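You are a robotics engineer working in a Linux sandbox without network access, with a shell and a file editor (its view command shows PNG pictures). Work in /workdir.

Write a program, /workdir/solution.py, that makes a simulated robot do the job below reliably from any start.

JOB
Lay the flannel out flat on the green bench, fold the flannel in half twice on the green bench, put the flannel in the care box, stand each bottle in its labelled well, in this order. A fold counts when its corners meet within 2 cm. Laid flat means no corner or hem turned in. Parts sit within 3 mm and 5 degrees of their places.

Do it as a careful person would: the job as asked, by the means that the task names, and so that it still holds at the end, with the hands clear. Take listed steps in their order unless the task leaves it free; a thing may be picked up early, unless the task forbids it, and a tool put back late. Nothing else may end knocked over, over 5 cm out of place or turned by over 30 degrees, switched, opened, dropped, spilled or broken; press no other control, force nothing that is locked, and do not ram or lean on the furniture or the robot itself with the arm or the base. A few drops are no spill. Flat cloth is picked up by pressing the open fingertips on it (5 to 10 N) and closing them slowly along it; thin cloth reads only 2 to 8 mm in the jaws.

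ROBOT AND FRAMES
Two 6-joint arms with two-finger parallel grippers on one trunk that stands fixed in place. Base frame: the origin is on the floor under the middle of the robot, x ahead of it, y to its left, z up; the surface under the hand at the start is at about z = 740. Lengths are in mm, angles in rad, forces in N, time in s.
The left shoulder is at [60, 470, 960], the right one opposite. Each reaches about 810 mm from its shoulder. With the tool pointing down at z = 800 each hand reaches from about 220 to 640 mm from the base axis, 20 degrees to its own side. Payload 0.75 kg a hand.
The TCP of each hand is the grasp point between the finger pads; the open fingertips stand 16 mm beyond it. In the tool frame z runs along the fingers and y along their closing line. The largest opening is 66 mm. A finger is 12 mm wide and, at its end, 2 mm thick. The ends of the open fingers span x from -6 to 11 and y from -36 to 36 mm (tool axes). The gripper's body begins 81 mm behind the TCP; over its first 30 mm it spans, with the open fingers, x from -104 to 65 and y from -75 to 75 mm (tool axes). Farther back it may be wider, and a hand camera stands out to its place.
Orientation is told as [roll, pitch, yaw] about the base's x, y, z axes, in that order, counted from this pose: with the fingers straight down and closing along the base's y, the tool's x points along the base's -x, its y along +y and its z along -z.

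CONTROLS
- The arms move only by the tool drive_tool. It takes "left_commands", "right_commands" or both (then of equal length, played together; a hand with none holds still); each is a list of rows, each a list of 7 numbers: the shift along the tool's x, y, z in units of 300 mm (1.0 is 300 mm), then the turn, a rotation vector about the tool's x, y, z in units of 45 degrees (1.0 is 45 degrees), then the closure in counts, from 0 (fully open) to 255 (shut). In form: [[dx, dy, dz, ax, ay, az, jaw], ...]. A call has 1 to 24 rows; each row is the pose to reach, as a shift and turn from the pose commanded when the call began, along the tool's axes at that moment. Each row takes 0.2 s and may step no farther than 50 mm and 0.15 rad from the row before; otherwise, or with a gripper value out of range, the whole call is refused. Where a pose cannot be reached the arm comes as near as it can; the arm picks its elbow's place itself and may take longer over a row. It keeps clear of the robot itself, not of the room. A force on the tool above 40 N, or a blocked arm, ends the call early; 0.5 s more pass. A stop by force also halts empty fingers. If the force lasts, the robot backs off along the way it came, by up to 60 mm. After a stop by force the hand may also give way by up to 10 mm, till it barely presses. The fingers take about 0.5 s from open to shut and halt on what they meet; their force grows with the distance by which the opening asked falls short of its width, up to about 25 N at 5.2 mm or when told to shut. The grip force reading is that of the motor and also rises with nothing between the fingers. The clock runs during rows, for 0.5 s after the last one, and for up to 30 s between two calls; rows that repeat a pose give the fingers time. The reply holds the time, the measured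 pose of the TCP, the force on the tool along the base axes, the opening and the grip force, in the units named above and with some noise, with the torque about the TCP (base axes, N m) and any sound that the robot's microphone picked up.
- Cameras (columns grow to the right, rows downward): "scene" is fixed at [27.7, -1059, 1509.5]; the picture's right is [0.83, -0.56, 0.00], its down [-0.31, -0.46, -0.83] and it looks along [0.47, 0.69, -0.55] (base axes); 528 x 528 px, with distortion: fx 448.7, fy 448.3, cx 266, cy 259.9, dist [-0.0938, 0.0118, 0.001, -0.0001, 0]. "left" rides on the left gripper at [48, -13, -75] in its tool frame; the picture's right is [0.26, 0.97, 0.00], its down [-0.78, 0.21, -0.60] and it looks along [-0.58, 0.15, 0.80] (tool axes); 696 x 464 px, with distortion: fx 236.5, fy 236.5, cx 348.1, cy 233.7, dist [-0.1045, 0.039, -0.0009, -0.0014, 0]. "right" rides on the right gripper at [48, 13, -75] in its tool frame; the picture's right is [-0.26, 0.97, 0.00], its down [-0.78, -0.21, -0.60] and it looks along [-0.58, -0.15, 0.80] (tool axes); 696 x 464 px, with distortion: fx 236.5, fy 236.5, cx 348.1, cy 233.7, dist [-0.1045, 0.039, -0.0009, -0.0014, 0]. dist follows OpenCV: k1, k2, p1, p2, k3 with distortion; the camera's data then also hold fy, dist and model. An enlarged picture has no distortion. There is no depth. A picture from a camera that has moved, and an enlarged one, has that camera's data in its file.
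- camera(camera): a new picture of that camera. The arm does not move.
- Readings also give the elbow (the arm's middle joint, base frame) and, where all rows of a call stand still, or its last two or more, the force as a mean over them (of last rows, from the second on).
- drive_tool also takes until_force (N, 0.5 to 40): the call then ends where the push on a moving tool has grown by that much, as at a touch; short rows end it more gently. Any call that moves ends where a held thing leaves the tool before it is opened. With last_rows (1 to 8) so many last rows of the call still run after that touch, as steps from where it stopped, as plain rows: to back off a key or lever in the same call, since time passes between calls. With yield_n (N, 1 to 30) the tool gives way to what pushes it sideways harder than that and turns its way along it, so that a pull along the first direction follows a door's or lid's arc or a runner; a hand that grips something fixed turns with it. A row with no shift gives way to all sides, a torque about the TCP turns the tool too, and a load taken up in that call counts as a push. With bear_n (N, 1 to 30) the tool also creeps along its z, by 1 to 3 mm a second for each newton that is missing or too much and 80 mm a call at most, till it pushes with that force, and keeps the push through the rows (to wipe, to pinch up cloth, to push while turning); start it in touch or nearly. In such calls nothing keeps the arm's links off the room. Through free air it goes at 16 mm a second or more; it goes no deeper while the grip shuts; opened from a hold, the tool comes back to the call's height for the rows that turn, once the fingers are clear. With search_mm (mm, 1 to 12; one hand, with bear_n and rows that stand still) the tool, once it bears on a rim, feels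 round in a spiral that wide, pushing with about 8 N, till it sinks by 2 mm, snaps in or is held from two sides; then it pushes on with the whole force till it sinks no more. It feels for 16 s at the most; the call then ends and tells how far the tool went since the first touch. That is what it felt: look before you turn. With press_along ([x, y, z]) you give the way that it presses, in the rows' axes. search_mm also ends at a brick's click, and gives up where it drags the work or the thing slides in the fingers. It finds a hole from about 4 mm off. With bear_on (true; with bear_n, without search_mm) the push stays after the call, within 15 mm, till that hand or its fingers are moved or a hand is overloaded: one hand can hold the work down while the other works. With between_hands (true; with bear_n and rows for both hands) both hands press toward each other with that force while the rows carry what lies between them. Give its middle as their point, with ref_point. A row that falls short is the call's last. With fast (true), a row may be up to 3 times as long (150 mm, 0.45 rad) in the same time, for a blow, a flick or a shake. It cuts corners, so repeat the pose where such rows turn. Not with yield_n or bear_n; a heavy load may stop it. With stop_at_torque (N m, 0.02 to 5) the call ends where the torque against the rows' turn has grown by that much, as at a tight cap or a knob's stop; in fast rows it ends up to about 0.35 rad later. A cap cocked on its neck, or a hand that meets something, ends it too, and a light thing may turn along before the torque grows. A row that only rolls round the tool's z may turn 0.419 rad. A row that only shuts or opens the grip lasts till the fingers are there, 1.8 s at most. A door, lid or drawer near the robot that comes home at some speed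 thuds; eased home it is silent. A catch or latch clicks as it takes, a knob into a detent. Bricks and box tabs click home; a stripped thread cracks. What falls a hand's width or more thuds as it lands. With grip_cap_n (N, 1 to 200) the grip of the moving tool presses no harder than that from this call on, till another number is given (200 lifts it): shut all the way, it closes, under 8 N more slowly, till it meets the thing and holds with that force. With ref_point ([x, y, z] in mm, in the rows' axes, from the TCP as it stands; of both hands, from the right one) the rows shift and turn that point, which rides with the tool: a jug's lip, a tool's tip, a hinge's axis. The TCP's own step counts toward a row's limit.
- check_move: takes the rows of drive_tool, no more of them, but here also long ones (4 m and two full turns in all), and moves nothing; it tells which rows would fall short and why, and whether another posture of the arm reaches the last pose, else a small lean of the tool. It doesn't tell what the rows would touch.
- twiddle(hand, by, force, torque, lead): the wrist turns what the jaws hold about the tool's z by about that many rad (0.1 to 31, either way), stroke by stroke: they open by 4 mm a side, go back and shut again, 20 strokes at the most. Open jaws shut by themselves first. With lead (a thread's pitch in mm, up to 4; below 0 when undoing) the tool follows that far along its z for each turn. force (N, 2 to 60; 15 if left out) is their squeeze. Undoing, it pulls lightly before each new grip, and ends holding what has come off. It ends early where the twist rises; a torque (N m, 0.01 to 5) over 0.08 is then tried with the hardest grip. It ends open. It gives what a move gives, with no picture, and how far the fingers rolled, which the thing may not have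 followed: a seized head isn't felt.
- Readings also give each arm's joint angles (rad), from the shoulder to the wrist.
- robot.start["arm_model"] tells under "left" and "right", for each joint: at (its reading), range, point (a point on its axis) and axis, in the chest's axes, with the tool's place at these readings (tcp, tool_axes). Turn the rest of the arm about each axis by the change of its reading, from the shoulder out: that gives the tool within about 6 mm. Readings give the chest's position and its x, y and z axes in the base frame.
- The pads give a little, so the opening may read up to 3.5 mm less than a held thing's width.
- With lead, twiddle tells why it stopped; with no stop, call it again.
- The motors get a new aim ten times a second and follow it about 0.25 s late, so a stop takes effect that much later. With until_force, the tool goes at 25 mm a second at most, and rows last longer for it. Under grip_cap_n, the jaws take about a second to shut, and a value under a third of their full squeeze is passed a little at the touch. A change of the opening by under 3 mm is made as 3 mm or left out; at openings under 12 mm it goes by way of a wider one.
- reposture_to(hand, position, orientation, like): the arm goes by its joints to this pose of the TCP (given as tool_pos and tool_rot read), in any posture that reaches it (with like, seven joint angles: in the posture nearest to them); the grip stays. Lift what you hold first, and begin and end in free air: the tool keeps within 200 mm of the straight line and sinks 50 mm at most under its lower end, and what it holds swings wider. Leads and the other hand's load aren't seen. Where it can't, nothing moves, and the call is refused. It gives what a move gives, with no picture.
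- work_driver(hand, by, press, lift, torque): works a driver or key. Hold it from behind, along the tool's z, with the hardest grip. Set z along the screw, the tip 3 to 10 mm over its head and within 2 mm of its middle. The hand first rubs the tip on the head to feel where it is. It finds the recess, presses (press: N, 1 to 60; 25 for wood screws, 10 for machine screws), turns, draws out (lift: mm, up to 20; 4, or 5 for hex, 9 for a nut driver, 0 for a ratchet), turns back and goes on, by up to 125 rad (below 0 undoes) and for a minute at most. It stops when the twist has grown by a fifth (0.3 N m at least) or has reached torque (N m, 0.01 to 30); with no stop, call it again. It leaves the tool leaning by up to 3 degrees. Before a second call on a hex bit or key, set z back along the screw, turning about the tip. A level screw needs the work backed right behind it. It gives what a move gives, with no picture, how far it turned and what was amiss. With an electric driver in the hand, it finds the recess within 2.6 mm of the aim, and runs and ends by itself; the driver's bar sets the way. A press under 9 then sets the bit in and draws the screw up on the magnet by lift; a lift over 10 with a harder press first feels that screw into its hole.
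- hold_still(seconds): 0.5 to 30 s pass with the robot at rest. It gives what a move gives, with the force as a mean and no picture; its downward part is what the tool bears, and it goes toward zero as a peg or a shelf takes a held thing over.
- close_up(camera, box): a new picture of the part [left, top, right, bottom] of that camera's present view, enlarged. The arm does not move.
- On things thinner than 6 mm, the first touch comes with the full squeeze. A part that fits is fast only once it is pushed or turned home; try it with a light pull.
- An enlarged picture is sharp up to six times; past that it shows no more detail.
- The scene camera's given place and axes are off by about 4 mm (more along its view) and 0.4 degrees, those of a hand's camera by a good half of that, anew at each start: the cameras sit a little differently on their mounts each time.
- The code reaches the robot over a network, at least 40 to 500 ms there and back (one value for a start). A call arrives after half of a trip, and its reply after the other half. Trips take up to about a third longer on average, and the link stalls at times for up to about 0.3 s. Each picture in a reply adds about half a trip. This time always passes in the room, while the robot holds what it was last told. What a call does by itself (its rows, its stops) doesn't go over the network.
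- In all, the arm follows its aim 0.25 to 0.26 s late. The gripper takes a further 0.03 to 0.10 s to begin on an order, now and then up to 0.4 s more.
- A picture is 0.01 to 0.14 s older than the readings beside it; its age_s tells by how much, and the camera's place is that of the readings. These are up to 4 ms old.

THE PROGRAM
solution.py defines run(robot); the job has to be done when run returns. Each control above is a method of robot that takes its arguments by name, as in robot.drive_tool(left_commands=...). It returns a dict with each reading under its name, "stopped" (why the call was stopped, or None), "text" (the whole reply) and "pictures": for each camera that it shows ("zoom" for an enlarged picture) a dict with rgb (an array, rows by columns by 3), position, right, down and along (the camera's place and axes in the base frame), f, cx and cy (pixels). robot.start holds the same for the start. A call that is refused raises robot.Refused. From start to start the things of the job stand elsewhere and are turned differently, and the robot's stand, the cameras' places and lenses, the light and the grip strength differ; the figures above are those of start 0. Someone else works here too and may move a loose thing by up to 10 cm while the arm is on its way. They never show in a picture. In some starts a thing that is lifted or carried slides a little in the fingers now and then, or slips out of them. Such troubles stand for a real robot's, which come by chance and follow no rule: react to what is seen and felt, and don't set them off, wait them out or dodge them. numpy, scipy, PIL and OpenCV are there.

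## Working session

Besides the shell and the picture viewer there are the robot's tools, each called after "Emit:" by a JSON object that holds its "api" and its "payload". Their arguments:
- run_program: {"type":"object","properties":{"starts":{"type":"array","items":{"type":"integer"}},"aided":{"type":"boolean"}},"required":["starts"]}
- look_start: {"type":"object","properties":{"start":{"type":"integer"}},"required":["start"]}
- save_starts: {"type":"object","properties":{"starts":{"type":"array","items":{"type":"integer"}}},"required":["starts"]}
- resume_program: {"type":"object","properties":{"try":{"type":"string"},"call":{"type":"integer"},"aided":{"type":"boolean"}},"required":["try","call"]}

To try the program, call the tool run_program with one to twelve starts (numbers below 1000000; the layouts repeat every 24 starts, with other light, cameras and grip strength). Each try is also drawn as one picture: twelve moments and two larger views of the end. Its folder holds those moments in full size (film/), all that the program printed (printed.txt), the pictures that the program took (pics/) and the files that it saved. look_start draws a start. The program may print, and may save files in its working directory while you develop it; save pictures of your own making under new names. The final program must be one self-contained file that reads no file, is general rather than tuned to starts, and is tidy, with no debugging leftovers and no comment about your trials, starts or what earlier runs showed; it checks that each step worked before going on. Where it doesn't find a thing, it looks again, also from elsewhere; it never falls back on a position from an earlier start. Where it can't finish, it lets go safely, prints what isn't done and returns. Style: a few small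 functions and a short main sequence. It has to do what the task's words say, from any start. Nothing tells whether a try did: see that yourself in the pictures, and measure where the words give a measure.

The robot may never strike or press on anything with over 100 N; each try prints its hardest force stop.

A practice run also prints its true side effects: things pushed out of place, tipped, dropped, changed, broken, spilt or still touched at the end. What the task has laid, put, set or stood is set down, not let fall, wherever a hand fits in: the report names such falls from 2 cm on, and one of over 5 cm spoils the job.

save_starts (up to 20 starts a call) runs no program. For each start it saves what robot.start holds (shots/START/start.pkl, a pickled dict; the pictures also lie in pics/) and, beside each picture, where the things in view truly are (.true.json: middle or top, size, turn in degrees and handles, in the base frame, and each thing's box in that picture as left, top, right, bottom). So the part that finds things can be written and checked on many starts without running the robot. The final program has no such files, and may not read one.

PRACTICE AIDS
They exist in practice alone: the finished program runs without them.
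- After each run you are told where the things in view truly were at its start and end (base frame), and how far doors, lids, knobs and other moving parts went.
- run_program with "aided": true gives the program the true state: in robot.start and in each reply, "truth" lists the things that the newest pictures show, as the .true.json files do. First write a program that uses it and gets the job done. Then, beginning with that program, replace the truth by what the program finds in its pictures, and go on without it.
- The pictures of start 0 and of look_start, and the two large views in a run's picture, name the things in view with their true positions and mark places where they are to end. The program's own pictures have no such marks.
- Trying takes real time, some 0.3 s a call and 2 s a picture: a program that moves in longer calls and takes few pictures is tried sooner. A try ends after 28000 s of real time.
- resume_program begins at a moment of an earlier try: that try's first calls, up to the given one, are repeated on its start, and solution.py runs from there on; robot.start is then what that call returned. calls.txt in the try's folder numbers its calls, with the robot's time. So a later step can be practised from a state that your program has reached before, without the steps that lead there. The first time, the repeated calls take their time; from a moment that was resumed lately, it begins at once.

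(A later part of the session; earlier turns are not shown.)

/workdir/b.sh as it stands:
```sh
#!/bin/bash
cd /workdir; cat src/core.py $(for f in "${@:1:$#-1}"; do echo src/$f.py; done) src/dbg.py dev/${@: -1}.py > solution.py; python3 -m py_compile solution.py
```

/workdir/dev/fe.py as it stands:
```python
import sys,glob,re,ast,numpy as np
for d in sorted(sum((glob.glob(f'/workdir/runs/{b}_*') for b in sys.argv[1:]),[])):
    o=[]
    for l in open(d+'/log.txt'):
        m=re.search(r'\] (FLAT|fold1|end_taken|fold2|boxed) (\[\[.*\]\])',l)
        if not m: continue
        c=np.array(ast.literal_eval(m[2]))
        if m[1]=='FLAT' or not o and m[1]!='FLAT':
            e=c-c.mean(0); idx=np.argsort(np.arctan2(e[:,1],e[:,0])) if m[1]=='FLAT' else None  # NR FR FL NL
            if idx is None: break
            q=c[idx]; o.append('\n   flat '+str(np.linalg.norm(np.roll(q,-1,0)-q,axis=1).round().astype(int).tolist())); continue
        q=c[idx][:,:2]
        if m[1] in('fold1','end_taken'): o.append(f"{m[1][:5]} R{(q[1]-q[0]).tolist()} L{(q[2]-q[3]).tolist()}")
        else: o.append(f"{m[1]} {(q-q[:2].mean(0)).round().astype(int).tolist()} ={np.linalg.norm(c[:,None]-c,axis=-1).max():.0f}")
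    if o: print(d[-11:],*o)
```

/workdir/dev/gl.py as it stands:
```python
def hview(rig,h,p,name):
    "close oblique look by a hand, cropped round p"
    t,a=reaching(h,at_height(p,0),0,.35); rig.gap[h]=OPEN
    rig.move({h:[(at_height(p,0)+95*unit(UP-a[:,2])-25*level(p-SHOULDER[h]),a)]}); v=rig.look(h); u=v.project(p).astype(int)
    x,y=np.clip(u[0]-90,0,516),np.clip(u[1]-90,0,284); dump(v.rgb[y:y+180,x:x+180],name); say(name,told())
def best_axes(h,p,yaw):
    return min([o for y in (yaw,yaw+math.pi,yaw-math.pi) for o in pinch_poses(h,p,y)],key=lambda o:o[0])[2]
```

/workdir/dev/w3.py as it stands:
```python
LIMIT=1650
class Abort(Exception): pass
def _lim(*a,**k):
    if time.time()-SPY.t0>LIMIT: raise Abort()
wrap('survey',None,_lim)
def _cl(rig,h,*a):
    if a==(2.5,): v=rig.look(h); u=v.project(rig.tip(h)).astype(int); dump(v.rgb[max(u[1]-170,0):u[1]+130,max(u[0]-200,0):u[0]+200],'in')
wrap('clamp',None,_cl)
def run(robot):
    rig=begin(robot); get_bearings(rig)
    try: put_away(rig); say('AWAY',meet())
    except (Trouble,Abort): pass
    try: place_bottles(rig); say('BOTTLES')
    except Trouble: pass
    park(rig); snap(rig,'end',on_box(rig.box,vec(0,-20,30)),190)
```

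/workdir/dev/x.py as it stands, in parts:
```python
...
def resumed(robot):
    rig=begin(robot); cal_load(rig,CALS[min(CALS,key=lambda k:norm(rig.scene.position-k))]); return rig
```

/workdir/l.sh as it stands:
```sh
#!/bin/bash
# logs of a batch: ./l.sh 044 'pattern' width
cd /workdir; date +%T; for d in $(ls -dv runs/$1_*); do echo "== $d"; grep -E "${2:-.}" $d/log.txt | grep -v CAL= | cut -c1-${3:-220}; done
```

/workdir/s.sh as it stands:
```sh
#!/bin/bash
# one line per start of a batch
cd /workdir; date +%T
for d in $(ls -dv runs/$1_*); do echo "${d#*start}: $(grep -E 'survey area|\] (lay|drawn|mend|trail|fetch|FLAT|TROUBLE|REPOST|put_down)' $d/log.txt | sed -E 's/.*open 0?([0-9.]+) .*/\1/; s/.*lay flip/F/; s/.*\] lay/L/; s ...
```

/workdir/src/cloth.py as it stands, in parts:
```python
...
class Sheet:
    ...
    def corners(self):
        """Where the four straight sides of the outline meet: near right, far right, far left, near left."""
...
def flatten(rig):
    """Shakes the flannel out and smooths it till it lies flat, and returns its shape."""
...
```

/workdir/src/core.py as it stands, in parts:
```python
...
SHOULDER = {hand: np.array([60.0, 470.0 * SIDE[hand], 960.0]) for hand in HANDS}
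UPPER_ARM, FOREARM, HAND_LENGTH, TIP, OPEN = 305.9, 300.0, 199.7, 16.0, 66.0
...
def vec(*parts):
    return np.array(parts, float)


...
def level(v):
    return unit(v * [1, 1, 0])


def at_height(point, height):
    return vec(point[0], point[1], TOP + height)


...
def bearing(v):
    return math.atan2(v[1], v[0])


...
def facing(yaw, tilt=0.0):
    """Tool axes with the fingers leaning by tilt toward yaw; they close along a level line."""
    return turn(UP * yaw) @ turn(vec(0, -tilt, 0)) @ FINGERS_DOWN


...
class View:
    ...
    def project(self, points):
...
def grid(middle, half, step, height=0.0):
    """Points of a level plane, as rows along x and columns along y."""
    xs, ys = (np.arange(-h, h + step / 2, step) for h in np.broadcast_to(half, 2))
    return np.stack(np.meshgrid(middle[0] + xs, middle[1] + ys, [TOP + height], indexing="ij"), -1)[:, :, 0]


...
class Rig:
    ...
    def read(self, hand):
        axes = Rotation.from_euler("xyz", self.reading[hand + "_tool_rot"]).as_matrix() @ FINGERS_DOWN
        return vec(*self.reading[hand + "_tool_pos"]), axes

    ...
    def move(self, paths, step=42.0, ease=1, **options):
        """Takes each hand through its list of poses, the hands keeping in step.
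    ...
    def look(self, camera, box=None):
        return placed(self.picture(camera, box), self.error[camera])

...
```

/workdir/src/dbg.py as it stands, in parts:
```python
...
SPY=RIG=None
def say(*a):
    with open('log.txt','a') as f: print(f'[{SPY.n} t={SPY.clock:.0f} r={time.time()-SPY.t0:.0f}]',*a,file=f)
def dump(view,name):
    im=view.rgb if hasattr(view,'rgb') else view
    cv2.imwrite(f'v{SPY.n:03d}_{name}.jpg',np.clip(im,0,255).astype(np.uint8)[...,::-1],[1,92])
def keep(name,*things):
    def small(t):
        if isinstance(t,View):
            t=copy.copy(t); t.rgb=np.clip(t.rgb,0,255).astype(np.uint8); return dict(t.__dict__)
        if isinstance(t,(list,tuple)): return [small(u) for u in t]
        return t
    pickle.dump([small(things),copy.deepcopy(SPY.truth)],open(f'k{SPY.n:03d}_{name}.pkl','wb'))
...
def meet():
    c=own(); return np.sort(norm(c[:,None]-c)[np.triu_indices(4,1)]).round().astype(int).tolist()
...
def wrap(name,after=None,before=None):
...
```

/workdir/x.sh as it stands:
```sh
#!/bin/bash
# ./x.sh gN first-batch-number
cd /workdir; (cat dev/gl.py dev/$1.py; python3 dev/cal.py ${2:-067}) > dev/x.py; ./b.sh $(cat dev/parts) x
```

```bash
cd /workdir && sed -i "s/sides \\\\\[(.\*?)\\\\\] miss/(?:sides|short) \\\\[(.*?)\\\\] miss/" dev/q.py && grep -n "re.search" dev/q.py | head -2; ./l.sh 094 'TROUBLE|neat|AWAY|BOTTLES' 150; python3 dev/fe.py 094
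```

```text
5:        m=re.search(r'survey area (\d+) (?:sides|short) \[(.*?)\] miss \[(.*?)\] bulk .*? (\[\[.*\]\]) open ([\d.]+)',l)
11:        elif re.search(r'\] lay',l): o.append('F' if 'flip' in l else 'L')
01:00:39
== runs/094_start49
[214 t=322 r=520] neat [11.7  8.5  0. ] [11.7  9.6  2.5  5.8] [18, 21, 25, 29, 32, 37]
[250 t=393 r=639] neat [19. 18. 79.] [ 7.5 12.  13.9 19. ] [22, 23, 25, 31, 34, 46]
[250 t=393 r=639] TROUBLE the corners of the folded flannel do not meet
[649 t=1006 r=1730] BOTTLES
== runs/094_start51
[341 t=585 r=946] neat [ 2.7 14.6  0. ] [-2.2  2.7  2.2 -1.4] [18, 28, 32, 33, 35, 38]
[379 t=660 r=1196] neat [ 13.1  20.1 194. ] [ 6.2  4.   5.8 13.1] [10, 23, 27, 30, 30, 38]
[379 t=660 r=1196] TROUBLE the corners of the folded flannel do not meet
[654 t=1036 r=1761] BOTTLES
== runs/094_start55
[231 t=384 r=615] neat [4.7 6.1 0. ] [ 1.9 -0.   4.7  0.7] [3, 6, 7, 10, 11, 11]
[269 t=466 r=771] neat [3.7 9.4 0. ] [0.1 3.7 3.6 1.9] [3, 3, 5, 12, 15, 15]
[269 t=466 r=771] AWAY [3, 3, 5, 12, 15, 15]
[353 t=545 r=839] TROUBLE not every bottle is seen standing in its well
== runs/094_start56
[311 t=469 r=780] neat [  4.8  11.6 430. ] [ 0.7 -0.5  4.8  3.9] [3, 11, 12, 93, 93, 100]
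[311 t=469 r=780] TROUBLE the corners of the folded flannel do not meet
[318 t=476 r=787] TROUBLE the flannel is not to be seen
[643 t=917 r=1734] BOTTLES
== runs/094_start57
[3 t=3 r=4] TROUBLE the green bench is not to be seen
[5 t=8 r=7] TROUBLE the green bench is not to be seen
[7 t=12 r=9] TROUBLE the green bench is not to be seen
[7 t=12 r=9] TROUBLE the green bench is not to be seen
== runs/094_start58
[253 t=460 r=777] neat [3.3 6.1 0. ] [-0.1  3.3  0.6  0.2] [5, 13, 24, 25, 25, 28]
[292 t=541 r=926] neat [11.9 13.7  0. ] [-2.7  4.  11.9  3.8] [3, 6, 18, 18, 21, 21]
[292 t=541 r=926] AWAY [3, 6, 18, 18, 21, 21]
[439 t=692 r=1164] BOTTLES
== runs/094_start62
[391 t=696 r=1211] TROUBLE the flannel does not come to lie flat
[398 t=702 r=1218] TROUBLE the flannel is not to be seen
[684 t=1136 r=1839] BOTTLES
== runs/094_start63
[272 t=441 r=725] neat [7.7 6.2 0. ] [ 1.8 -0.9  7.7  3.5] [11, 24, 41, 41, 64, 64]
[306 t=517 r=880] neat [4.2 9.7 0. ] [-1.5  3.1  4.2  2.8] [9, 22, 25, 35, 57, 59]
[306 t=517 r=880] AWAY [9, 22, 25, 35, 57, 59]
[422 t=626 r=1028] TROUBLE not every bottle is seen standing in its well
== runs/094_start65
[221 t=358 r=615] neat [5.3 6.4 0. ] [0.7 4.9 5.3 3.4] [4, 7, 8, 9, 9, 9]
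[256 t=435 r=788] neat [ 7.2 10.3  0. ] [-1.8  4.9  4.   7.2] [3, 5, 8, 9, 9, 12]
[256 t=435 r=788] AWAY [3, 5, 8, 9, 9, 12]
[347 t=526 r=866] BOTTLES
== runs/094_start66
[531 t=871 r=1521] TROUBLE the flannel does not come to lie flat
[539 t=881 r=1529] TROUBLE the flannel is not to be seen
[728 t=1099 r=1805] BOTTLES
== runs/094_start68
[462 t=771 r=1502] neat [15.5 11.8  0. ] [ 5.9 15.5  2.9  3.4] [11, 21, 22, 23, 27, 30]
[462 t=771 r=1502] TROUBLE the corners of the folded flannel do not meet
[469 t=778 r=1509] TROUBLE the flannel is not to be seen
[541 t=879 r=1733] TROUBLE the fingers do not get hold of the flannel
[672 t=989 r=1859] BOTTLES
== runs/094_start70
[193 t=349 r=501] neat [13.3 11.1  0. ] [13.3 -0.2  1.4  0.6] [9, 21, 22, 26, 28, 32]
[231 t=442 r=643] neat [13.5 11.8 42. ] [-3.4 10.6 10.2 13.5] [5, 18, 19, 21, 36, 36]
[231 t=442 r=643] AWAY [5, 18, 19, 21, 36, 36]
[342 t=574 r=740] BOTTLES
094_start49 
   flat [291, 310, 281, 287] fold1 R[28, 6] L[0, 10] end_t R[24, 8] L[-1, 7] fold2 [[-14, -4], [14, 4], [-2, 6], [3, 24]] =37 boxed [[15, 6], [-15, -6], [0, -11], [-8, -34]] =46
094_start51 
   flat [299, 264, 307, 288] fold1 R[16, 31] L[0, 0] end_t R[15, 30] L[-3, 2] fold2 [[-7, -14], [7, 14], [-24, 8], [13, 10]] =38 boxed [[7, 13], [-7, -13], [15, -12], [-14, -19]] =38
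094_start55 
   flat [308, 296, 314, 290] fold1 R[5, -3] L[7, 2] end_t R[5, -2] L[5, 2] fold2 [[-2, 0], [2, 0], [-4, -2], [-2, 6]] =11 boxed [[0, -1], [0, 1], [-2, 0], [-4, -11]] =15
094_start56 
   flat [313, 292, 311, 292] fold1 R[2, 0] L[7, -2] end_t R[2, 2] L[5, -1] fold2 [[-1, -1], [1, 1], [2, -8], [-53, 76]] =100
094_start58 
   flat [313, 282, 306, 294] fold1 R[8, -3] L[2, -17] end_t R[6, -1] L[-2, -15] fold2 [[-2, 1], [2, -1], [-16, 13], [-8, 3]] =28 boxed [[0, -2], [0, 2], [14, -4], [8, -6]] =21
094_start63 
   flat [289, 307, 260, 306] fold1 R[6, 11] L[1, 4] end_t R[5, 10] L[6, 3] fold2 [[-2, -5], [2, 5], [-59, 25], [-38, 14]] =64 boxed [[0, 4], [0, -4], [52, -24], [20, -10]] =59
094_start65 
   flat [305, 293, 311, 280] fold1 R[2, -1] L[2, -6] end_t R[2, -1] L[13, -2] fold2 [[-2, 0], [2, 0], [-6, -6], [-1, 2]] =9 boxed [[2, -1], [-2, 1], [-2, 3], [-2, -4]] =12
094_start68 
   flat [299, 286, 308, 291] fold1 R[17, 13] L[6, 13] end_t R[14, 15] L[-1, 13] fold2 [[-12, -6], [12, 6], [4, -22], [8, -2]] =30
094_start70 
   flat [280, 309, 294, 304] fold1 R[12, -1] L[-1, -2] end_t R[10, -1] L[0, -3] fold2 [[-4, 0], [4, 0], [-20, 14], [10, 16]] =32 boxed [[2, -1], [-2, 1], [-2, -19], [-11, -34]] =36
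```

```bash
cd /workdir && python3 - <<'EOF'
p='dev/w3.py'; s=open(p).read()
s=s.replace("def run(robot):",'''def _oc(r,rig,stack):
    p=at_height(stack.corners().mean(0)+vec(40-72,72,0),4); way=level(p-SHOULDER['left']); rig.gap['left']=OPEN
    rig.move({'left':[(at_height(p-55*way,75),facing(bearing(way),0.1))]}); w=rig.look('left')
    px=np.clip(w.project(grid(p,50,100,4).reshape(-1,3)),0,w.rgb.shape[1::-1]); v=rig.look('left',[*px.min(0),*px.max(0)])
    dump(v,'corner'); keep('corner',[v],rig.bench,p); say('corner',meet())
wrap('turn_round',_oc)
def run(robot):''')
open(p,'w').write(s)
EOF
./b.sh cloth bottles fold main w3 && cat > dev/g52.py <<'EOF'
LIMIT=300
class Abort(Exception): pass
def _lim(*a,**k):
    if time.time()-SPY.t0>LIMIT: raise Abort()
wrap('survey',None,_lim)
def run(robot):
    rig=resumed(robot)
    try: flatten(rig)
    except Abort: pass
EOF
cat dev/cal.py dev/parts; ./x.sh g52 094
```

```text
import sys,glob,json,os
out={}
for d in sorted(glob.glob('/workdir/runs/*')):
    try:
        l=[x for x in open(d+'/log.txt') if 'CAL=' in x][0]
        f=sorted(glob.glob(d+'/pics/*scene.json'))[0]
    except Exception: continue
    if int(os.path.basename(d)[:3])<int(sys.argv[1][-3:]) : continue
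    out[tuple(round(x) for x in json.load(open(f))['position'])]=eval(l.split('CAL=')[1])
print('CALS=',repr(out))
print("""def resumed(robot):
    rig=begin(robot); cal_load(rig,CALS[min(CALS,key=lambda k:norm(rig.scene.position-k))]); return rig""")
cloth bottles fold main
```

Emit:
{"api": "resume_program", "payload": {"try": "094_start70", "call": 139, "aided": true}}

```text
start 70: the program ran to its end; ended at 311 s after 39 calls; force stops 0; side effects: none; picture: runs/100_start70/film.png
truly, at the start (base frame, mm): flannel middle [372.0, 298.0, 759.0], its own corners [[403.0, 265.0, 741.0], [331.0, 192.0, 741.0], [291.0, 307.0, 747.0], [441.0, 428.0, 750.0]], 25% lying open; green bench top [498.0, 20.0, 740.0], turned -90.0 degrees; care box top [368.0, -244.0, 744.0], turned -90.0 degrees; polish bottle middle [594.0, -344.0, 791.0], turned -138.0 degrees; oil bottle middle [500.0, -66.0, 785.0], turned -89.0 degrees; saddle middle [408.0, -780.0, 747.0], turned -95.0 degrees; saddle middle [458.0, -780.0, 747.0], turned -91.0 degrees; saddle middle [508.0, -780.0, 747.0], turned -87.0 degrees; tailpiece middle [473.0, -835.0, 747.0], turned -92.0 degrees; height wheel middle [363.0, -845.0, 744.0], turned -90.0 degrees; saddle middle [558.0, -780.0, 747.0], turned -83.0 degrees; bridge bar middle [473.0, -895.0, 745.0], turned -88.0 degrees; wooden thumb rest middle [578.0, -865.0, 748.0], turned -90.0 degrees; black knurled knob middle [633.0, -840.0, 749.0], turned -90.0 degrees
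truly, at the end (base frame, mm): flannel middle [426.0, 47.0, 741.0], its own corners [[575.0, -104.0, 741.0], [287.0, -117.0, 741.0], [275.0, 193.0, 746.0], [567.0, 207.0, 741.0]], 99% lying open; green bench top [498.0, 20.0, 740.0], turned -90.0 degrees; care box top [368.0, -245.0, 744.0], turned -90.0 degrees; polish bottle middle [594.0, -344.0, 791.0], turned -138.0 degrees; oil bottle middle [549.0, -450.0, 785.0], turned -122.0 degrees; care box middle [368.0, -271.0, 756.0], turned -90.0 degrees
```

```bash
cd /workdir && grep -v CAL= runs/100_start70/log.txt | cut -c1-200; ./b.sh cloth bottles fold main w3
```

```text
[5 t=235 r=5] survey area 91357 short [13.  2.  5.  7.] miss [8. 3. 7. 2.] bulk [0.03, 0.02, 0.0, 0.01] [[561, -95, 741], [281, -85, 741], [274, 219, 743], [568, 214, 741]] open 0.97 top 754.0
[5 t=235 r=5] mend [275.3 -78.2] [-1.  0.]
[15 t=254 r=25] survey area 91836 short [14.  4. -1.  2.] miss [6. 4. 6. 2.] bulk [0.0, 0.02, 0.0, 0.01] [[561, -95, 741], [281, -91, 741], [274, 219, 743], [568, 214, 741]] open 0.98 top 752.0
[15 t=254 r=25] pair [([279.0, 218.0], 'true', 'end', 0.0, 'c2'), ([285.0, -93.0], 'true', 'end', 0.0, 'c1')]
[20 t=268 r=38] pinch True 38 [('l', [291.0, 198.0], 2.4, 'd', 16)]
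[25 t=280 r=58] pinch True 38 [('r', [286.0, -64.0], 2.2, 'd', 8)]
[25 t=280 r=58] lay
[26 t=284 r=67] stretch from 211
[30 t=289 r=74] stretched to 258 [2.4, 2.2] [13.7, -8.7, 4.2] [12.9, 11.2, 3.5]
[38 t=308 r=109] survey area 94007 short [5. 1. 2. 2.] miss [2. 4. 6. 8.] bulk [0.01, 0.02, 0.01, 0.02] [[575, -104, 741], [287, -117, 741], [275, 193, 746], [567, 207, 741]] open 0.99 top 749.0
[39 t=308 r=110] FLAT [[575, -104, 741], [287, -117, 741], [275, 193, 746], [567, 207, 741]] open 0.99 top 749.0 [288, 292, 310, 311, 422, 428]
```

Emit:
{"api": "run_program", "payload": {"starts": [72,73,74,75,76,77,78,79,80,57,82,83], "aided": true}}

```text
start 72: the program ran to its end; ended at 904 s after 529 calls; force stops 0; side effects: none; picture: runs/101_start72/film.png
truly, at the start (base frame, mm): flannel middle [448.0, 121.0, 763.0], its own corners [[504.0, 111.0, 741.0], [465.0, 24.0, 741.0], [409.0, 71.0, 741.0], [458.0, 191.0, 766.0]], 17% lying open; green bench top [498.0, -180.0, 740.0], turned -90.0 degrees; care box top [368.0, -444.0, 744.0], turned -90.0 degrees; polish bottle middle [713.0, -410.0, 791.0], turned 87.0 degrees; oil bottle middle [666.0, -357.0, 785.0], turned 58.0 degrees; saddle middle [408.0, -980.0, 747.0], turned -95.0 degrees; height wheel middle [363.0, -1045.0, 744.0], turned -90.0 degrees; saddle middle [458.0, -980.0, 747.0], turned -91.0 degrees; care box middle [368.0, -470.0, 756.0], turned -90.0 degrees
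truly, at the end (base frame, mm): flannel middle [494.0, -5.0, 742.0], its own corners [[355.0, 146.0, 741.0], [632.0, 149.0, 741.0], [644.0, -154.0, 743.0], [357.0, -161.0, 741.0]], 95% lying open; green bench top [498.0, -180.0, 740.0], turned -90.0 degrees; care box top [368.0, -444.0, 744.0], turned -90.0 degrees; polish bottle middle [317.0, -575.0, 795.0], turned 57.0 degrees; oil bottle middle [427.0, -575.0, 789.0], turned 37.0 degrees; blue lead middle [299.0, 550.0, 743.0]; blue plug middle [416.0, 490.0, 747.0], turned -90.0 degrees; blue plug middle [416.0, 610.0, 747.0], turned -90.0 degrees; white plug middle [409.0, 659.0, 746.0], turned -90.0 degrees; care box middle [368.0, -470.0, 756.0], turned -90.0 degrees

start 73: the program ran to its end; ended at 1170 s after 649 calls; force stops 0; side effects: none; picture: runs/101_start73/film.png
truly, at the start (base frame, mm): flannel middle [423.0, 139.0, 761.0], its own corners [[462.0, 102.0, 741.0], [398.0, 39.0, 748.0], [372.0, 92.0, 751.0], [474.0, 277.0, 744.0]], 28% lying open; green bench top [498.0, -80.0, 740.0], turned -90.0 degrees; care box top [368.0, -344.0, 744.0], turned -90.0 degrees; polish bottle middle [543.0, -327.0, 791.0], turned -174.0 degrees; oil bottle middle [656.0, -238.0, 785.0], turned -60.0 degrees; care box middle [368.0, -370.0, 756.0], turned -90.0 degrees
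truly, at the end (base frame, mm): flannel middle [415.0, 28.0, 754.0], its own corners [[473.0, -51.0, 741.0], [405.0, -49.0, 741.0], [358.0, -5.0, 741.0], [349.0, 47.0, 766.0]], 24% lying open; green bench top [498.0, -80.0, 740.0], turned -90.0 degrees; care box top [369.0, -344.0, 744.0], turned -90.0 degrees; polish bottle middle [318.0, -476.0, 795.0], turned 169.0 degrees; oil bottle middle [426.0, -476.0, 789.0], turned -81.0 degrees; blue lead middle [299.0, 650.0, 743.0]; care box middle [369.0, -370.0, 756.0], turned -90.0 degrees; blue plug middle [416.0, 590.0, 747.0], turned -90.0 degrees; blue plug middle [416.0, 710.0, 747.0], turned -90.0 degrees; white plug middle [410.0, 759.0, 746.0], turned -90.0 degrees

start 74: the program ran to its end; ended at 1105 s after 678 calls; force stops 0; side effects: none; picture: runs/101_start74/film.png
truly, at the start (base frame, mm): flannel middle [394.0, 102.0, 763.0], its own corners [[455.0, 103.0, 741.0], [478.0, 40.0, 763.0], [357.0, 38.0, 741.0], [364.0, 232.0, 741.0]], 24% lying open; green bench top [498.0, -130.0, 740.0], turned -90.0 degrees; care box top [368.0, -394.0, 744.0], turned -90.0 degrees; polish bottle middle [616.0, -368.0, 791.0], turned 53.0 degrees; oil bottle middle [696.0, -484.0, 785.0], turned -8.0 degrees; saddle middle [408.0, -930.0, 747.0], turned -95.0 degrees; height wheel middle [363.0, -995.0, 744.0], turned -90.0 degrees; saddle middle [458.0, -930.0, 747.0], turned -91.0 degrees; saddle middle [508.0, -930.0, 747.0], turned -87.0 degrees; tailpiece middle [473.0, -985.0, 747.0], turned -92.0 degrees; care box middle [368.0, -420.0, 756.0], turned -90.0 degrees; saddle middle [558.0, -930.0, 747.0], turned -83.0 degrees
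truly, at the end (base frame, mm): flannel middle [497.0, -7.0, 742.0], its own corners [[648.0, -147.0, 741.0], [364.0, -167.0, 741.0], [346.0, 141.0, 748.0], [629.0, 148.0, 753.0]], 95% lying open; green bench top [498.0, -130.0, 740.0], turned -90.0 degrees; care box top [369.0, -395.0, 744.0], turned -90.0 degrees; polish bottle middle [318.0, -526.0, 795.0], turned 23.0 degrees; oil bottle middle [429.0, -526.0, 789.0], turned -17.0 degrees; blue plug middle [416.0, 540.0, 747.0], turned -90.0 degrees; blue lead middle [299.0, 600.0, 743.0]; blue plug middle [416.0, 660.0, 747.0], turned -90.0 degrees; white plug middle [410.0, 709.0, 746.0], turned -90.0 degrees

start 75: the program ran to its end; ended at 1121 s after 729 calls; force stops 0; side effects: none; picture: runs/101_start75/film.png
truly, at the start (base frame, mm): flannel middle [356.0, 153.0, 766.0], its own corners [[402.0, 135.0, 741.0], [339.0, 62.0, 741.0], [317.0, 112.0, 747.0], [369.0, 300.0, 752.0]], 24% lying open; green bench top [498.0, -180.0, 740.0], turned -90.0 degrees; care box top [368.0, -444.0, 744.0], turned -90.0 degrees; polish bottle middle [718.0, -466.0, 791.0], turned -119.0 degrees; oil bottle middle [625.0, -499.0, 785.0], turned -33.0 degrees; saddle middle [408.0, -980.0, 747.0], turned -95.0 degrees; saddle middle [458.0, -980.0, 747.0], turned -91.0 degrees; care box middle [368.0, -470.0, 756.0], turned -90.0 degrees
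truly, at the end (base frame, mm): flannel middle [363.0, -438.0, 748.0], its own corners [[286.0, -376.0, 762.0], [288.0, -368.0, 749.0], [289.0, -365.0, 751.0], [288.0, -372.0, 759.0]], 26% lying open; green bench top [498.0, -180.0, 740.0], turned -90.0 degrees; care box top [367.0, -443.0, 744.0], turned -90.0 degrees; polish bottle middle [316.0, -575.0, 795.0], turned -142.0 degrees; oil bottle middle [426.0, -574.0, 789.0], turned -46.0 degrees; blue lead middle [299.0, 550.0, 743.0]; blue plug middle [416.0, 490.0, 747.0], turned -90.0 degrees; blue plug middle [416.0, 610.0, 747.0], turned -90.0 degrees; white plug middle [410.0, 659.0, 746.0], turned -90.0 degrees; care box middle [368.0, -469.0, 756.0], turned -90.0 degrees

start 76: the program ran to its end; ended at 654 s after 447 calls; force stops 0; side effects: none; picture: runs/101_start76/film.png
truly, at the start (base frame, mm): flannel middle [460.0, 199.0, 765.0], its own corners [[501.0, 184.0, 741.0], [438.0, 103.0, 741.0], [414.0, 166.0, 742.0], [473.0, 348.0, 742.0]], 24% lying open; green bench top [498.0, -80.0, 740.0], turned -90.0 degrees; care box top [368.0, -344.0, 744.0], turned -90.0 degrees; polish bottle middle [630.0, -526.0, 791.0], turned 46.0 degrees; oil bottle middle [573.0, -292.0, 785.0], turned -140.0 degrees; care box middle [368.0, -370.0, 756.0], turned -90.0 degrees
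truly, at the end (base frame, mm): flannel middle [367.0, -348.0, 749.0], its own corners [[295.0, -278.0, 753.0], [292.0, -277.0, 747.0], [296.0, -277.0, 745.0], [296.0, -282.0, 754.0]], 24% lying open; green bench top [498.0, -80.0, 740.0], turned -90.0 degrees; care box top [369.0, -345.0, 744.0], turned -90.0 degrees; polish bottle middle [318.0, -476.0, 795.0], turned 51.0 degrees; oil bottle middle [429.0, -475.0, 789.0], turned -163.0 degrees; blue plug middle [416.0, 590.0, 747.0], turned -90.0 degrees; blue lead middle [299.0, 650.0, 743.0]; blue plug middle [416.0, 710.0, 747.0], turned -90.0 degrees; white plug middle [409.0, 759.0, 746.0], turned -90.0 degrees

start 77: the program ran to its end; ended at 641 s after 485 calls; force stops 0; side effects: none; picture: runs/101_start77/film.png
truly, at the start (base frame, mm): flannel middle [389.0, 224.0, 762.0], its own corners [[458.0, 216.0, 741.0], [446.0, 133.0, 750.0], [367.0, 173.0, 741.0], [372.0, 380.0, 750.0]], 28% lying open; green bench top [548.0, -30.0, 740.0], turned -90.0 degrees; care box top [418.0, -294.0, 744.0], turned -90.0 degrees; polish bottle middle [599.0, -290.0, 791.0], turned -104.0 degrees; oil bottle middle [685.0, -476.0, 785.0], turned -107.0 degrees; saddle middle [458.0, -830.0, 747.0], turned -95.0 degrees; saddle middle [508.0, -830.0, 747.0], turned -91.0 degrees; tailpiece middle [523.0, -885.0, 747.0], turned -92.0 degrees; saddle middle [558.0, -830.0, 747.0], turned -87.0 degrees; bridge bar middle [523.0, -945.0, 745.0], turned -88.0 degrees; saddle middle [608.0, -830.0, 747.0], turned -83.0 degrees; wooden thumb rest middle [628.0, -915.0, 748.0], turned -90.0 degrees
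truly, at the end (base frame, mm): flannel middle [422.0, -281.0, 749.0], its own corners [[361.0, -196.0, 750.0], [363.0, -194.0, 748.0], [355.0, -212.0, 754.0], [357.0, -208.0, 751.0]], 26% lying open; green bench top [548.0, -30.0, 740.0], turned -90.0 degrees; care box top [420.0, -294.0, 744.0], turned -89.0 degrees; polish bottle middle [369.0, -424.0, 795.0], turned -115.0 degrees; oil bottle middle [480.0, -424.0, 789.0], turned -100.0 degrees; blue plug middle [466.0, 640.0, 747.0], turned -90.0 degrees; blue lead middle [349.0, 700.0, 743.0]; blue plug middle [466.0, 760.0, 747.0], turned -90.0 degrees

start 78: the program ran to its end; ended at 540 s after 387 calls; force stops 0; side effects: none; picture: runs/101_start78/film.png
truly, at the start (base frame, mm): flannel middle [501.0, 163.0, 764.0], its own corners [[552.0, 144.0, 741.0], [515.0, 48.0, 748.0], [477.0, 132.0, 750.0], [504.0, 312.0, 742.0]], 23% lying open; green bench top [548.0, -130.0, 740.0], turned -90.0 degrees; care box top [418.0, -394.0, 744.0], turned -90.0 degrees; polish bottle middle [671.0, -431.0, 791.0], turned -66.0 degrees; oil bottle middle [664.0, -347.0, 785.0], turned 124.0 degrees; saddle middle [458.0, -930.0, 747.0], turned -95.0 degrees; saddle middle [508.0, -930.0, 747.0], turned -91.0 degrees
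truly, at the end (base frame, mm): flannel middle [415.0, -389.0, 749.0], its own corners [[349.0, -310.0, 748.0], [350.0, -309.0, 745.0], [345.0, -326.0, 763.0], [349.0, -314.0, 760.0]], 26% lying open; green bench top [548.0, -130.0, 740.0], turned -90.0 degrees; care box top [419.0, -394.0, 744.0], turned -90.0 degrees; polish bottle middle [369.0, -526.0, 795.0], turned -89.0 degrees; oil bottle middle [479.0, -525.0, 789.0], turned 119.0 degrees; blue lead middle [349.0, 600.0, 743.0]; blue plug middle [466.0, 540.0, 747.0], turned -90.0 degrees; blue plug middle [466.0, 660.0, 747.0], turned -90.0 degrees; white plug middle [459.0, 709.0, 746.0], turned -90.0 degrees

start 79: the program ran to its end; ended at 1053 s after 665 calls; force stops 0; side effects: none; picture: runs/101_start79/film.png
truly, at the start (base frame, mm): flannel middle [424.0, 238.0, 760.0], its own corners [[485.0, 242.0, 741.0], [520.0, 173.0, 759.0], [385.0, 178.0, 748.0], [404.0, 365.0, 741.0]], 26% lying open; green bench top [548.0, 20.0, 740.0], turned -90.0 degrees; care box top [418.0, -244.0, 744.0], turned -90.0 degrees; polish bottle middle [605.0, -277.0, 791.0], turned -21.0 degrees; oil bottle middle [603.0, -184.0, 785.0], turned -55.0 degrees; saddle middle [458.0, -780.0, 747.0], turned -95.0 degrees; height wheel middle [413.0, -845.0, 744.0], turned -90.0 degrees; saddle middle [508.0, -780.0, 747.0], turned -91.0 degrees; tailpiece middle [523.0, -835.0, 747.0], turned -92.0 degrees; saddle middle [558.0, -780.0, 747.0], turned -87.0 degrees; bridge bar middle [523.0, -895.0, 745.0], turned -88.0 degrees; saddle middle [608.0, -780.0, 747.0], turned -83.0 degrees; wooden thumb rest middle [628.0, -865.0, 748.0], turned -90.0 degrees; black knurled knob middle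 [683.0, -840.0, 749.0], turned -90.0 degrees
truly, at the end (base frame, mm): flannel middle [435.0, 54.0, 742.0], its own corners [[583.0, 208.0, 746.0], [576.0, -54.0, 762.0], [282.0, -97.0, 744.0], [278.0, 190.0, 742.0]], 96% lying open; green bench top [548.0, 20.0, 740.0], turned -90.0 degrees; care box top [417.0, -244.0, 744.0], turned -90.0 degrees; polish bottle middle [364.0, -375.0, 795.0], turned -17.0 degrees; oil bottle middle [475.0, -376.0, 789.0], turned -67.0 degrees; blue lead middle [349.0, 750.0, 743.0]; care box middle [417.0, -270.0, 756.0], turned -90.0 degrees; blue plug middle [466.0, 690.0, 747.0], turned -90.0 degrees; blue plug middle [466.0, 810.0, 747.0], turned -90.0 degrees; white plug middle [460.0, 859.0, 746.0], turned -90.0 degrees

start 80: the program ran to its end; ended at 562 s after 395 calls; force stops 0; side effects: none; picture: runs/101_start80/film.png
truly, at the start (base frame, mm): flannel middle [387.0, 231.0, 759.0], its own corners [[428.0, 244.0, 741.0], [416.0, 145.0, 756.0], [347.0, 181.0, 741.0], [316.0, 356.0, 741.0]], 24% lying open; green bench top [498.0, -80.0, 740.0], turned -90.0 degrees; care box top [368.0, -344.0, 744.0], turned -90.0 degrees; polish bottle middle [633.0, -211.0, 791.0], turned -65.0 degrees; oil bottle middle [541.0, -353.0, 785.0], turned -165.0 degrees; saddle middle [408.0, -880.0, 747.0], turned -95.0 degrees; saddle middle [458.0, -880.0, 747.0], turned -91.0 degrees; height wheel middle [363.0, -945.0, 744.0], turned -90.0 degrees; saddle middle [508.0, -880.0, 747.0], turned -87.0 degrees; tailpiece middle [473.0, -935.0, 747.0], turned -92.0 degrees; saddle middle [558.0, -880.0, 747.0], turned -83.0 degrees
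truly, at the end (base frame, mm): flannel middle [371.0, -333.0, 749.0], its own corners [[308.0, -255.0, 745.0], [306.0, -252.0, 747.0], [305.0, -251.0, 749.0], [303.0, -259.0, 752.0]], 26% lying open; green bench top [498.0, -80.0, 740.0], turned -90.0 degrees; care box top [369.0, -344.0, 744.0], turned -90.0 degrees; polish bottle middle [318.0, -476.0, 795.0], turned -101.0 degrees; oil bottle middle [428.0, -475.0, 789.0], turned -179.0 degrees; blue plug middle [416.0, 590.0, 747.0], turned -90.0 degrees; blue lead middle [299.0, 650.0, 743.0]; care box middle [369.0, -370.0, 756.0], turned -90.0 degrees; blue plug middle [416.0, 710.0, 747.0], turned -90.0 degrees; white plug middle [409.0, 759.0, 746.0], turned -90.0 degrees

start 57: the program ran to its end; ended at 1048 s after 608 calls; force stops 0; side effects: none; picture: runs/101_start57/film.png
truly, at the start (base frame, mm): flannel middle [495.0, 362.0, 763.0], its own corners [[532.0, 371.0, 741.0], [522.0, 273.0, 741.0], [460.0, 315.0, 741.0], [453.0, 494.0, 742.0]], 25% lying open; green bench top [598.0, 20.0, 740.0], turned -90.0 degrees; care box top [468.0, -244.0, 744.0], turned -90.0 degrees; polish bottle middle [709.0, -232.0, 791.0], turned 159.0 degrees; oil bottle middle [734.0, -336.0, 785.0], turned 10.0 degrees; care box middle [468.0, -270.0, 756.0], turned -90.0 degrees
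truly, at the end (base frame, mm): flannel middle [525.0, 35.0, 745.0], its own corners [[603.0, 186.0, 765.0], [384.0, 157.0, 761.0], [419.0, -124.0, 757.0], [611.0, -44.0, 748.0]], 78% lying open; green bench top [598.0, 20.0, 740.0], turned -90.0 degrees; care box top [457.0, -242.0, 744.0], turned -92.0 degrees; polish bottle middle [402.0, -372.0, 795.0], turned -178.0 degrees; oil bottle middle [512.0, -374.0, 789.0], turned 45.0 degrees; care box middle [456.0, -268.0, 756.0], turned -92.0 degrees; blue plug middle [516.0, 690.0, 747.0], turned -90.0 degrees; blue lead middle [399.0, 750.0, 743.0]

start 82: the program ran to its end; ended at 991 s after 664 calls; force stops 0; side effects: none; picture: runs/101_start82/film.png
truly, at the start (base frame, mm): flannel middle [456.0, 218.0, 766.0], its own corners [[498.0, 197.0, 741.0], [421.0, 123.0, 741.0], [430.0, 179.0, 741.0], [495.0, 365.0, 756.0]], 24% lying open; green bench top [598.0, -80.0, 740.0], turned -90.0 degrees; care box top [468.0, -344.0, 744.0], turned -90.0 degrees; polish bottle middle [757.0, -343.0, 791.0], turned -23.0 degrees; oil bottle middle [651.0, -315.0, 785.0], turned 169.0 degrees; care box middle [468.0, -370.0, 756.0], turned -90.0 degrees
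truly, at the end (base frame, mm): flannel middle [487.0, 6.0, 742.0], its own corners [[350.0, 166.0, 741.0], [630.0, 156.0, 747.0], [634.0, -151.0, 746.0], [343.0, -142.0, 747.0]], 96% lying open; green bench top [598.0, -80.0, 740.0], turned -90.0 degrees; care box top [468.0, -344.0, 744.0], turned -90.0 degrees; polish bottle middle [416.0, -474.0, 795.0], turned -85.0 degrees; oil bottle middle [525.0, -474.0, 789.0], turned 154.0 degrees; blue lead middle [399.0, 650.0, 743.0]; care box middle [468.0, -370.0, 756.0], turned -90.0 degrees; blue plug middle [516.0, 590.0, 747.0], turned -90.0 degrees

start 83: the program ran to its end; ended at 540 s after 359 calls; force stops 0; side effects: none; picture: runs/101_start83/film.png
truly, at the start (base frame, mm): flannel middle [526.0, 308.0, 762.0], its own corners [[567.0, 295.0, 741.0], [504.0, 212.0, 741.0], [444.0, 307.0, 745.0], [533.0, 444.0, 741.0]], 22% lying open; green bench top [548.0, -30.0, 740.0], turned -90.0 degrees; care box top [418.0, -294.0, 744.0], turned -90.0 degrees; polish bottle middle [657.0, -338.0, 791.0], turned 15.0 degrees; oil bottle middle [662.0, -428.0, 785.0], turned 119.0 degrees; saddle middle [458.0, -830.0, 747.0], turned -95.0 degrees; height wheel middle [413.0, -895.0, 744.0], turned -90.0 degrees; saddle middle [508.0, -830.0, 747.0], turned -91.0 degrees; tailpiece middle [523.0, -885.0, 747.0], turned -92.0 degrees; saddle middle [558.0, -830.0, 747.0], turned -87.0 degrees
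truly, at the end (base frame, mm): flannel middle [430.0, -287.0, 749.0], its own corners [[378.0, -198.0, 749.0], [381.0, -196.0, 747.0], [364.0, -213.0, 753.0], [373.0, -201.0, 749.0]], 27% lying open; green bench top [548.0, -30.0, 740.0], turned -90.0 degrees; care box top [421.0, -296.0, 744.0], turned -90.0 degrees; polish bottle middle [371.0, -428.0, 795.0], turned 14.0 degrees; oil bottle middle [480.0, -427.0, 789.0], turned 130.0 degrees; blue plug middle [466.0, 640.0, 747.0], turned -90.0 degrees; blue lead middle [349.0, 700.0, 743.0]; care box middle [421.0, -322.0, 756.0], turned -90.0 degrees; blue plug middle [466.0, 760.0, 747.0], turned -90.0 degrees
```

```bash
cd /workdir && ./s.sh 101; python3 dev/q.py 101; ./l.sh 101 'TROUBLE|neat|AWAY|BOTTLES' 150; python3 dev/fe.py 101
```

```text
01:41:12
57: .25 f .29 L .62 f t .35 L .56 L .85 .8 d L .77 L .84 .78 d L .84 f t .43 L .92 L .96 .91 d L .94 F 
72: .17 L .41 L .83 .75 d L .97 .97 ! p t .21 L .57 L .52 L .91 L 
73: .28 L .55 L .98 .98 ! p t .25 L .5 L .95 m m .95 L .95 m m .97 m m m .96 .96 ! p t 
74: .24 L .48 L ! p .49 L .95 m .97 m .97 L .87 L .97 m m m .95 m m m .96 .91 d L .96 m m m m .94 .91 d L .98 m m .98 L .96 m m m .96 m m .95 F .87 L .95 m m m 
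75: .24 L .54 L .97 m .97 L .95 m m .95 .92 d L .94 m m m m .96 m m m m .96 .84 d L .96 L .98 m .98 L .96 m m .96 F .82 m .82 L .98 m m m .98 .98 
76: .24 f .27 L .54 L .98 m .98 L .98 m m .98 L .98 .98 
77: .28 f .38 L .63 L .97 m m m .97 L .97 .97 
78: .23 f .33 L .59 L .98 .98 ! 
79: .26 f .29 L .48 L .46 L .5 L .5 f t .27 L .44 L .53 L .93 L .97 .95 d L .96 m m m .97 F .87 m m .86 L ! 
80: ! .24 f .27 L .54 L .97 .97 
82: .24 f .28 L .4 L .96 m m m .94 m m m m m m .9 L .98 m m m .98 .98 ! p t .2 L .48 L .63 L .44 L .97 m m 
83: .22 f .23 L .79 L .89 L .99 .99 
101_start57 71r _ L _ L _ _ L _ _ L 26n L 58n 76r L 52r F
101_start72 5f FLAT ! _ L _ L _ L 30r L
101_start73 6l FLAT ! _ L _ L 16n m m 13r L 27n m m 11n m m m 12r FLAT !
101_start74 ! _ L 27n m 14n m 15n L 38l L 25l m m m 22l m m m 18r 57r L 27l m m m m 42l 58r L 21l m m 24l L 38n m m m 34n m m 35n F 74r L 14f m m m
101_start75 26l m 22n L 17f m m 16l 43r L 29r m m m m 22r m m m m 18r _ L 31f L 16f m 17f L 30f m m 21r F _ m _ L 14n m m m 6f FLAT
101_start76 7r m 8r L 12n m m 9n L 9f FLAT
101_start77 12r m m m 16n L 7f FLAT
101_start78 5r FLAT
101_start79 36l L 33r 51r L 31n m m m 29f F 70l m m 70l L
101_start80 7l FLAT
101_start82 18l m m m 16f m m m m m m 45f L 8r m m m 10r FLAT ! _ L _ L _ L _ L 11n m m
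101_start83 101f L 6r FLAT
01:41:13
== runs/101_start57
[606 t=1042 r=1867] BOTTLES
== runs/101_start72
[212 t=379 r=763] neat [13.4 16.   0. ] [13.4  2.9  5.6  3.6] [5, 10, 11, 14, 14, 19]
[254 t=469 r=942] neat [16.1 13.1  0. ] [-2.1  3.5 16.1  7.5] [3, 9, 11, 12, 14, 16]
[254 t=469 r=942] TROUBLE the corners of the folded flannel do not meet
[527 t=900 r=1828] BOTTLES
== runs/101_start73
[211 t=356 r=638] neat [2.1 5.5 0. ] [ 1.5 -0.   2.1  0.1] [5, 5, 6, 7, 10, 10]
[249 t=440 r=828] neat [ 6.2 26.8  0. ] [-9.2 -0.1  5.6  6.2] [4, 9, 10, 12, 19, 22]
[249 t=440 r=828] TROUBLE the corners of the folded flannel do not meet
[479 t=912 r=1757] neat [ 3.2  6.2 32. ] [ 3.2 -0.3 -0.8  1.3] [9, 11, 14, 16, 21, 26]
[521 t=1005 r=1963] neat [15.1 14.7  0. ] [-1.8  4.2 15.1  1.5] [10, 11, 13, 18, 20, 29]
[521 t=1005 r=1963] TROUBLE the corners of the folded flannel do not meet
[647 t=1166 r=2140] BOTTLES
== runs/101_start74
[113 t=167 r=244] TROUBLE stopped in row 4 (left hand): the held thing left the tool; the commanded pose is now the measured one
[676 t=1101 r=1815] BOTTLES
== runs/101_start75
[534 t=911 r=1641] neat [3.5 5.6 0. ] [ 3.5  1.2  0.7 -0.2] [4, 7, 10, 11, 16, 16]
[576 t=990 r=1820] neat [3.1 9.8 0. ] [-2.4  2.1  3.1  2.2] [4, 5, 11, 11, 16, 16]
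[576 t=990 r=1820] AWAY [4, 5, 11, 11, 16, 16]
[727 t=1117 r=1951] BOTTLES
== runs/101_start76
[301 t=482 r=872] neat [5.  5.3 0. ] [ 1.9 -0.2  5.  -1.6] [1, 6, 8, 8, 9, 10]
[339 t=558 r=1055] neat [ 6.4 10.2  0. ] [-8.6  2.1  6.4  0.9] [4, 5, 7, 8, 9, 11]
[339 t=558 r=1055] AWAY [4, 5, 7, 8, 9, 11]
[445 t=650 r=1147] BOTTLES
== runs/101_start77
[285 t=429 r=739] neat [3.2 5.5 0. ] [ 0.8 -0.6  3.2 -0.6] [7, 8, 9, 11, 14, 18]
[327 t=507 r=891] neat [ 6.1 10.9  0. ] [-7.6  1.   6.1  2. ] [3, 6, 13, 16, 18, 21]
[327 t=507 r=891] AWAY [3, 6, 13, 16, 18, 21]
[483 t=636 r=1014] BOTTLES
== runs/101_start78
[191 t=311 r=562] neat [ 3.9  6.8 54. ] [-0.5 -0.4  3.9 -0.5] [7, 12, 13, 16, 22, 26]
[234 t=393 r=734] neat [ 6.  10.9  0. ] [-3.8  1.1  6.   3.3] [3, 12, 14, 16, 22, 25]
[234 t=393 r=734] AWAY [3, 12, 14, 16, 22, 25]
[323 t=476 r=814] TROUBLE the well for the polish bottle is not to be seen
[385 t=536 r=871] BOTTLES
== runs/101_start79
[594 t=980 r=1859] TROUBLE the polish bottle does not go into its well
[663 t=1049 r=1927] BOTTLES
== runs/101_start80
[76 t=92 r=73] TROUBLE stopped in row 4 (right hand): the held thing left the tool; the commanded pose is now the measured one
[249 t=376 r=653] neat [3.9 6.9 0. ] [3.9 0.1 3.  2.6] [5, 5, 7, 7, 7, 9]
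[291 t=460 r=844] neat [ 7.2 10.2  0. ] [-3.3  2.5  7.2  3.2] [2, 4, 6, 8, 8, 9]
[291 t=460 r=844] AWAY [2, 4, 6, 8, 8, 9]
[393 t=559 r=932] BOTTLES
== runs/101_start82
[289 t=482 r=820] neat [ 4.5  6.5 94. ] [0.6 0.2 4.5 0.6] [4, 9, 9, 11, 12, 19]
[327 t=552 r=963] neat [  9.6   9.6 192. ] [-0.9  9.6  0.6  0.1] [8, 11, 12, 17, 18, 23]
[327 t=552 r=963] TROUBLE the corners of the folded flannel do not meet
[662 t=987 r=1816] BOTTLES
== runs/101_start83
[217 t=364 r=693] neat [2.5 5.7 0. ] [ 0.7 -0.3  2.5 -0.3] [5, 7, 8, 9, 9, 15]
[259 t=442 r=866] neat [11.3 12.9  0. ] [-3.2  1.6 11.3  3.8] [4, 7, 10, 15, 21, 25]
[259 t=442 r=866] AWAY [4, 7, 10, 15, 21, 25]
[357 t=537 r=953] BOTTLES
101_start72 
   flat [310, 287, 312, 290] fold1 R[6, 4] L[6, 4] end_t R[6, 5] L[3, 7] fold2 [[-2, -2], [2, 2], [12, 2], [10, 12]] =19 boxed [[1, 0], [-1, 0], [-10, -2], [-7, -13]] =16
101_start73 
   flat [309, 295, 307, 296] fold1 R[6, -3] L[2, -3] end_t R[5, -1] L[-1, -1] fold2 [[-2, 1], [2, -1], [0, 5], [2, 8]] =10 boxed [[2, 1], [-2, -1], [-4, -10], [-2, -20]] =22 
   flat [280, 308, 297, 310] fold1 R[16, -1] L[2, -3] end_t R[15, 0] L[8, -7] fold2 [[-8, 0], [8, 0], [11, 10], [13, 12]] =26 boxed [[6, 1], [-6, -1], [-10, -11], [-15, -17]] =29
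101_start75 
   flat [312, 286, 309, 294] fold1 R[1, -5] L[-1, -4] end_t R[0, -4] L[5, -7] fold2 [[0, 2], [0, -2], [-2, 6], [2, 10]] =16 boxed [[0, -2], [0, 2], [-1, -6], [-3, -10]] =16
101_start76 
   flat [312, 283, 310, 291] fold1 R[4, -3] L[3, -11] end_t R[4, -3] L[3, -12] fold2 [[-2, 2], [2, -2], [-6, 0], [-5, 1]] =10 boxed [[2, 0], [-2, 0], [1, -2], [2, -6]] =11
101_start77 
   flat [287, 306, 295, 308] fold1 R[7, 3] L[1, 1] end_t R[7, 4] L[2, -3] fold2 [[-3, -2], [3, 2], [-4, 8], [-3, 12]] =18 boxed [[1, 1], [-1, -1], [-5, -13], [-8, -17]] =21
101_start78 
   flat [287, 309, 288, 310] fold1 R[7, 5] L[0, 0] end_t R[6, 5] L[5, -1] fold2 [[-2, -2], [2, 2], [-5, 4], [-3, 14]] =26 boxed [[0, 0], [0, 0], [0, -4], [-4, -16]] =25
101_start80 
   flat [288, 316, 285, 311] fold1 R[7, -3] L[6, -3] end_t R[6, -2] L[10, -13] fold2 [[-3, 2], [3, -2], [-1, -2], [4, 2]] =9 boxed [[1, -2], [-1, 2], [-2, 2], [-4, -4]] =9
101_start82 
   flat [303, 287, 311, 291] fold1 R[-3, 3] L[5, -1] end_t R[-3, 3] L[7, 1] fold2 [[1, -2], [-1, 2], [-5, 2], [-9, 10]] =19 boxed [[-2, 0], [2, 0], [10, -2], [14, -13]] =23
101_start83 
   flat [286, 310, 297, 311] fold1 R[8, 4] L[4, 0] end_t R[7, 4] L[8, -6] fold2 [[-3, -2], [3, 2], [-1, 5], [2, 10]] =15 boxed [[2, 1], [-2, -1], [-8, -4], [-16, -15]] =25
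```

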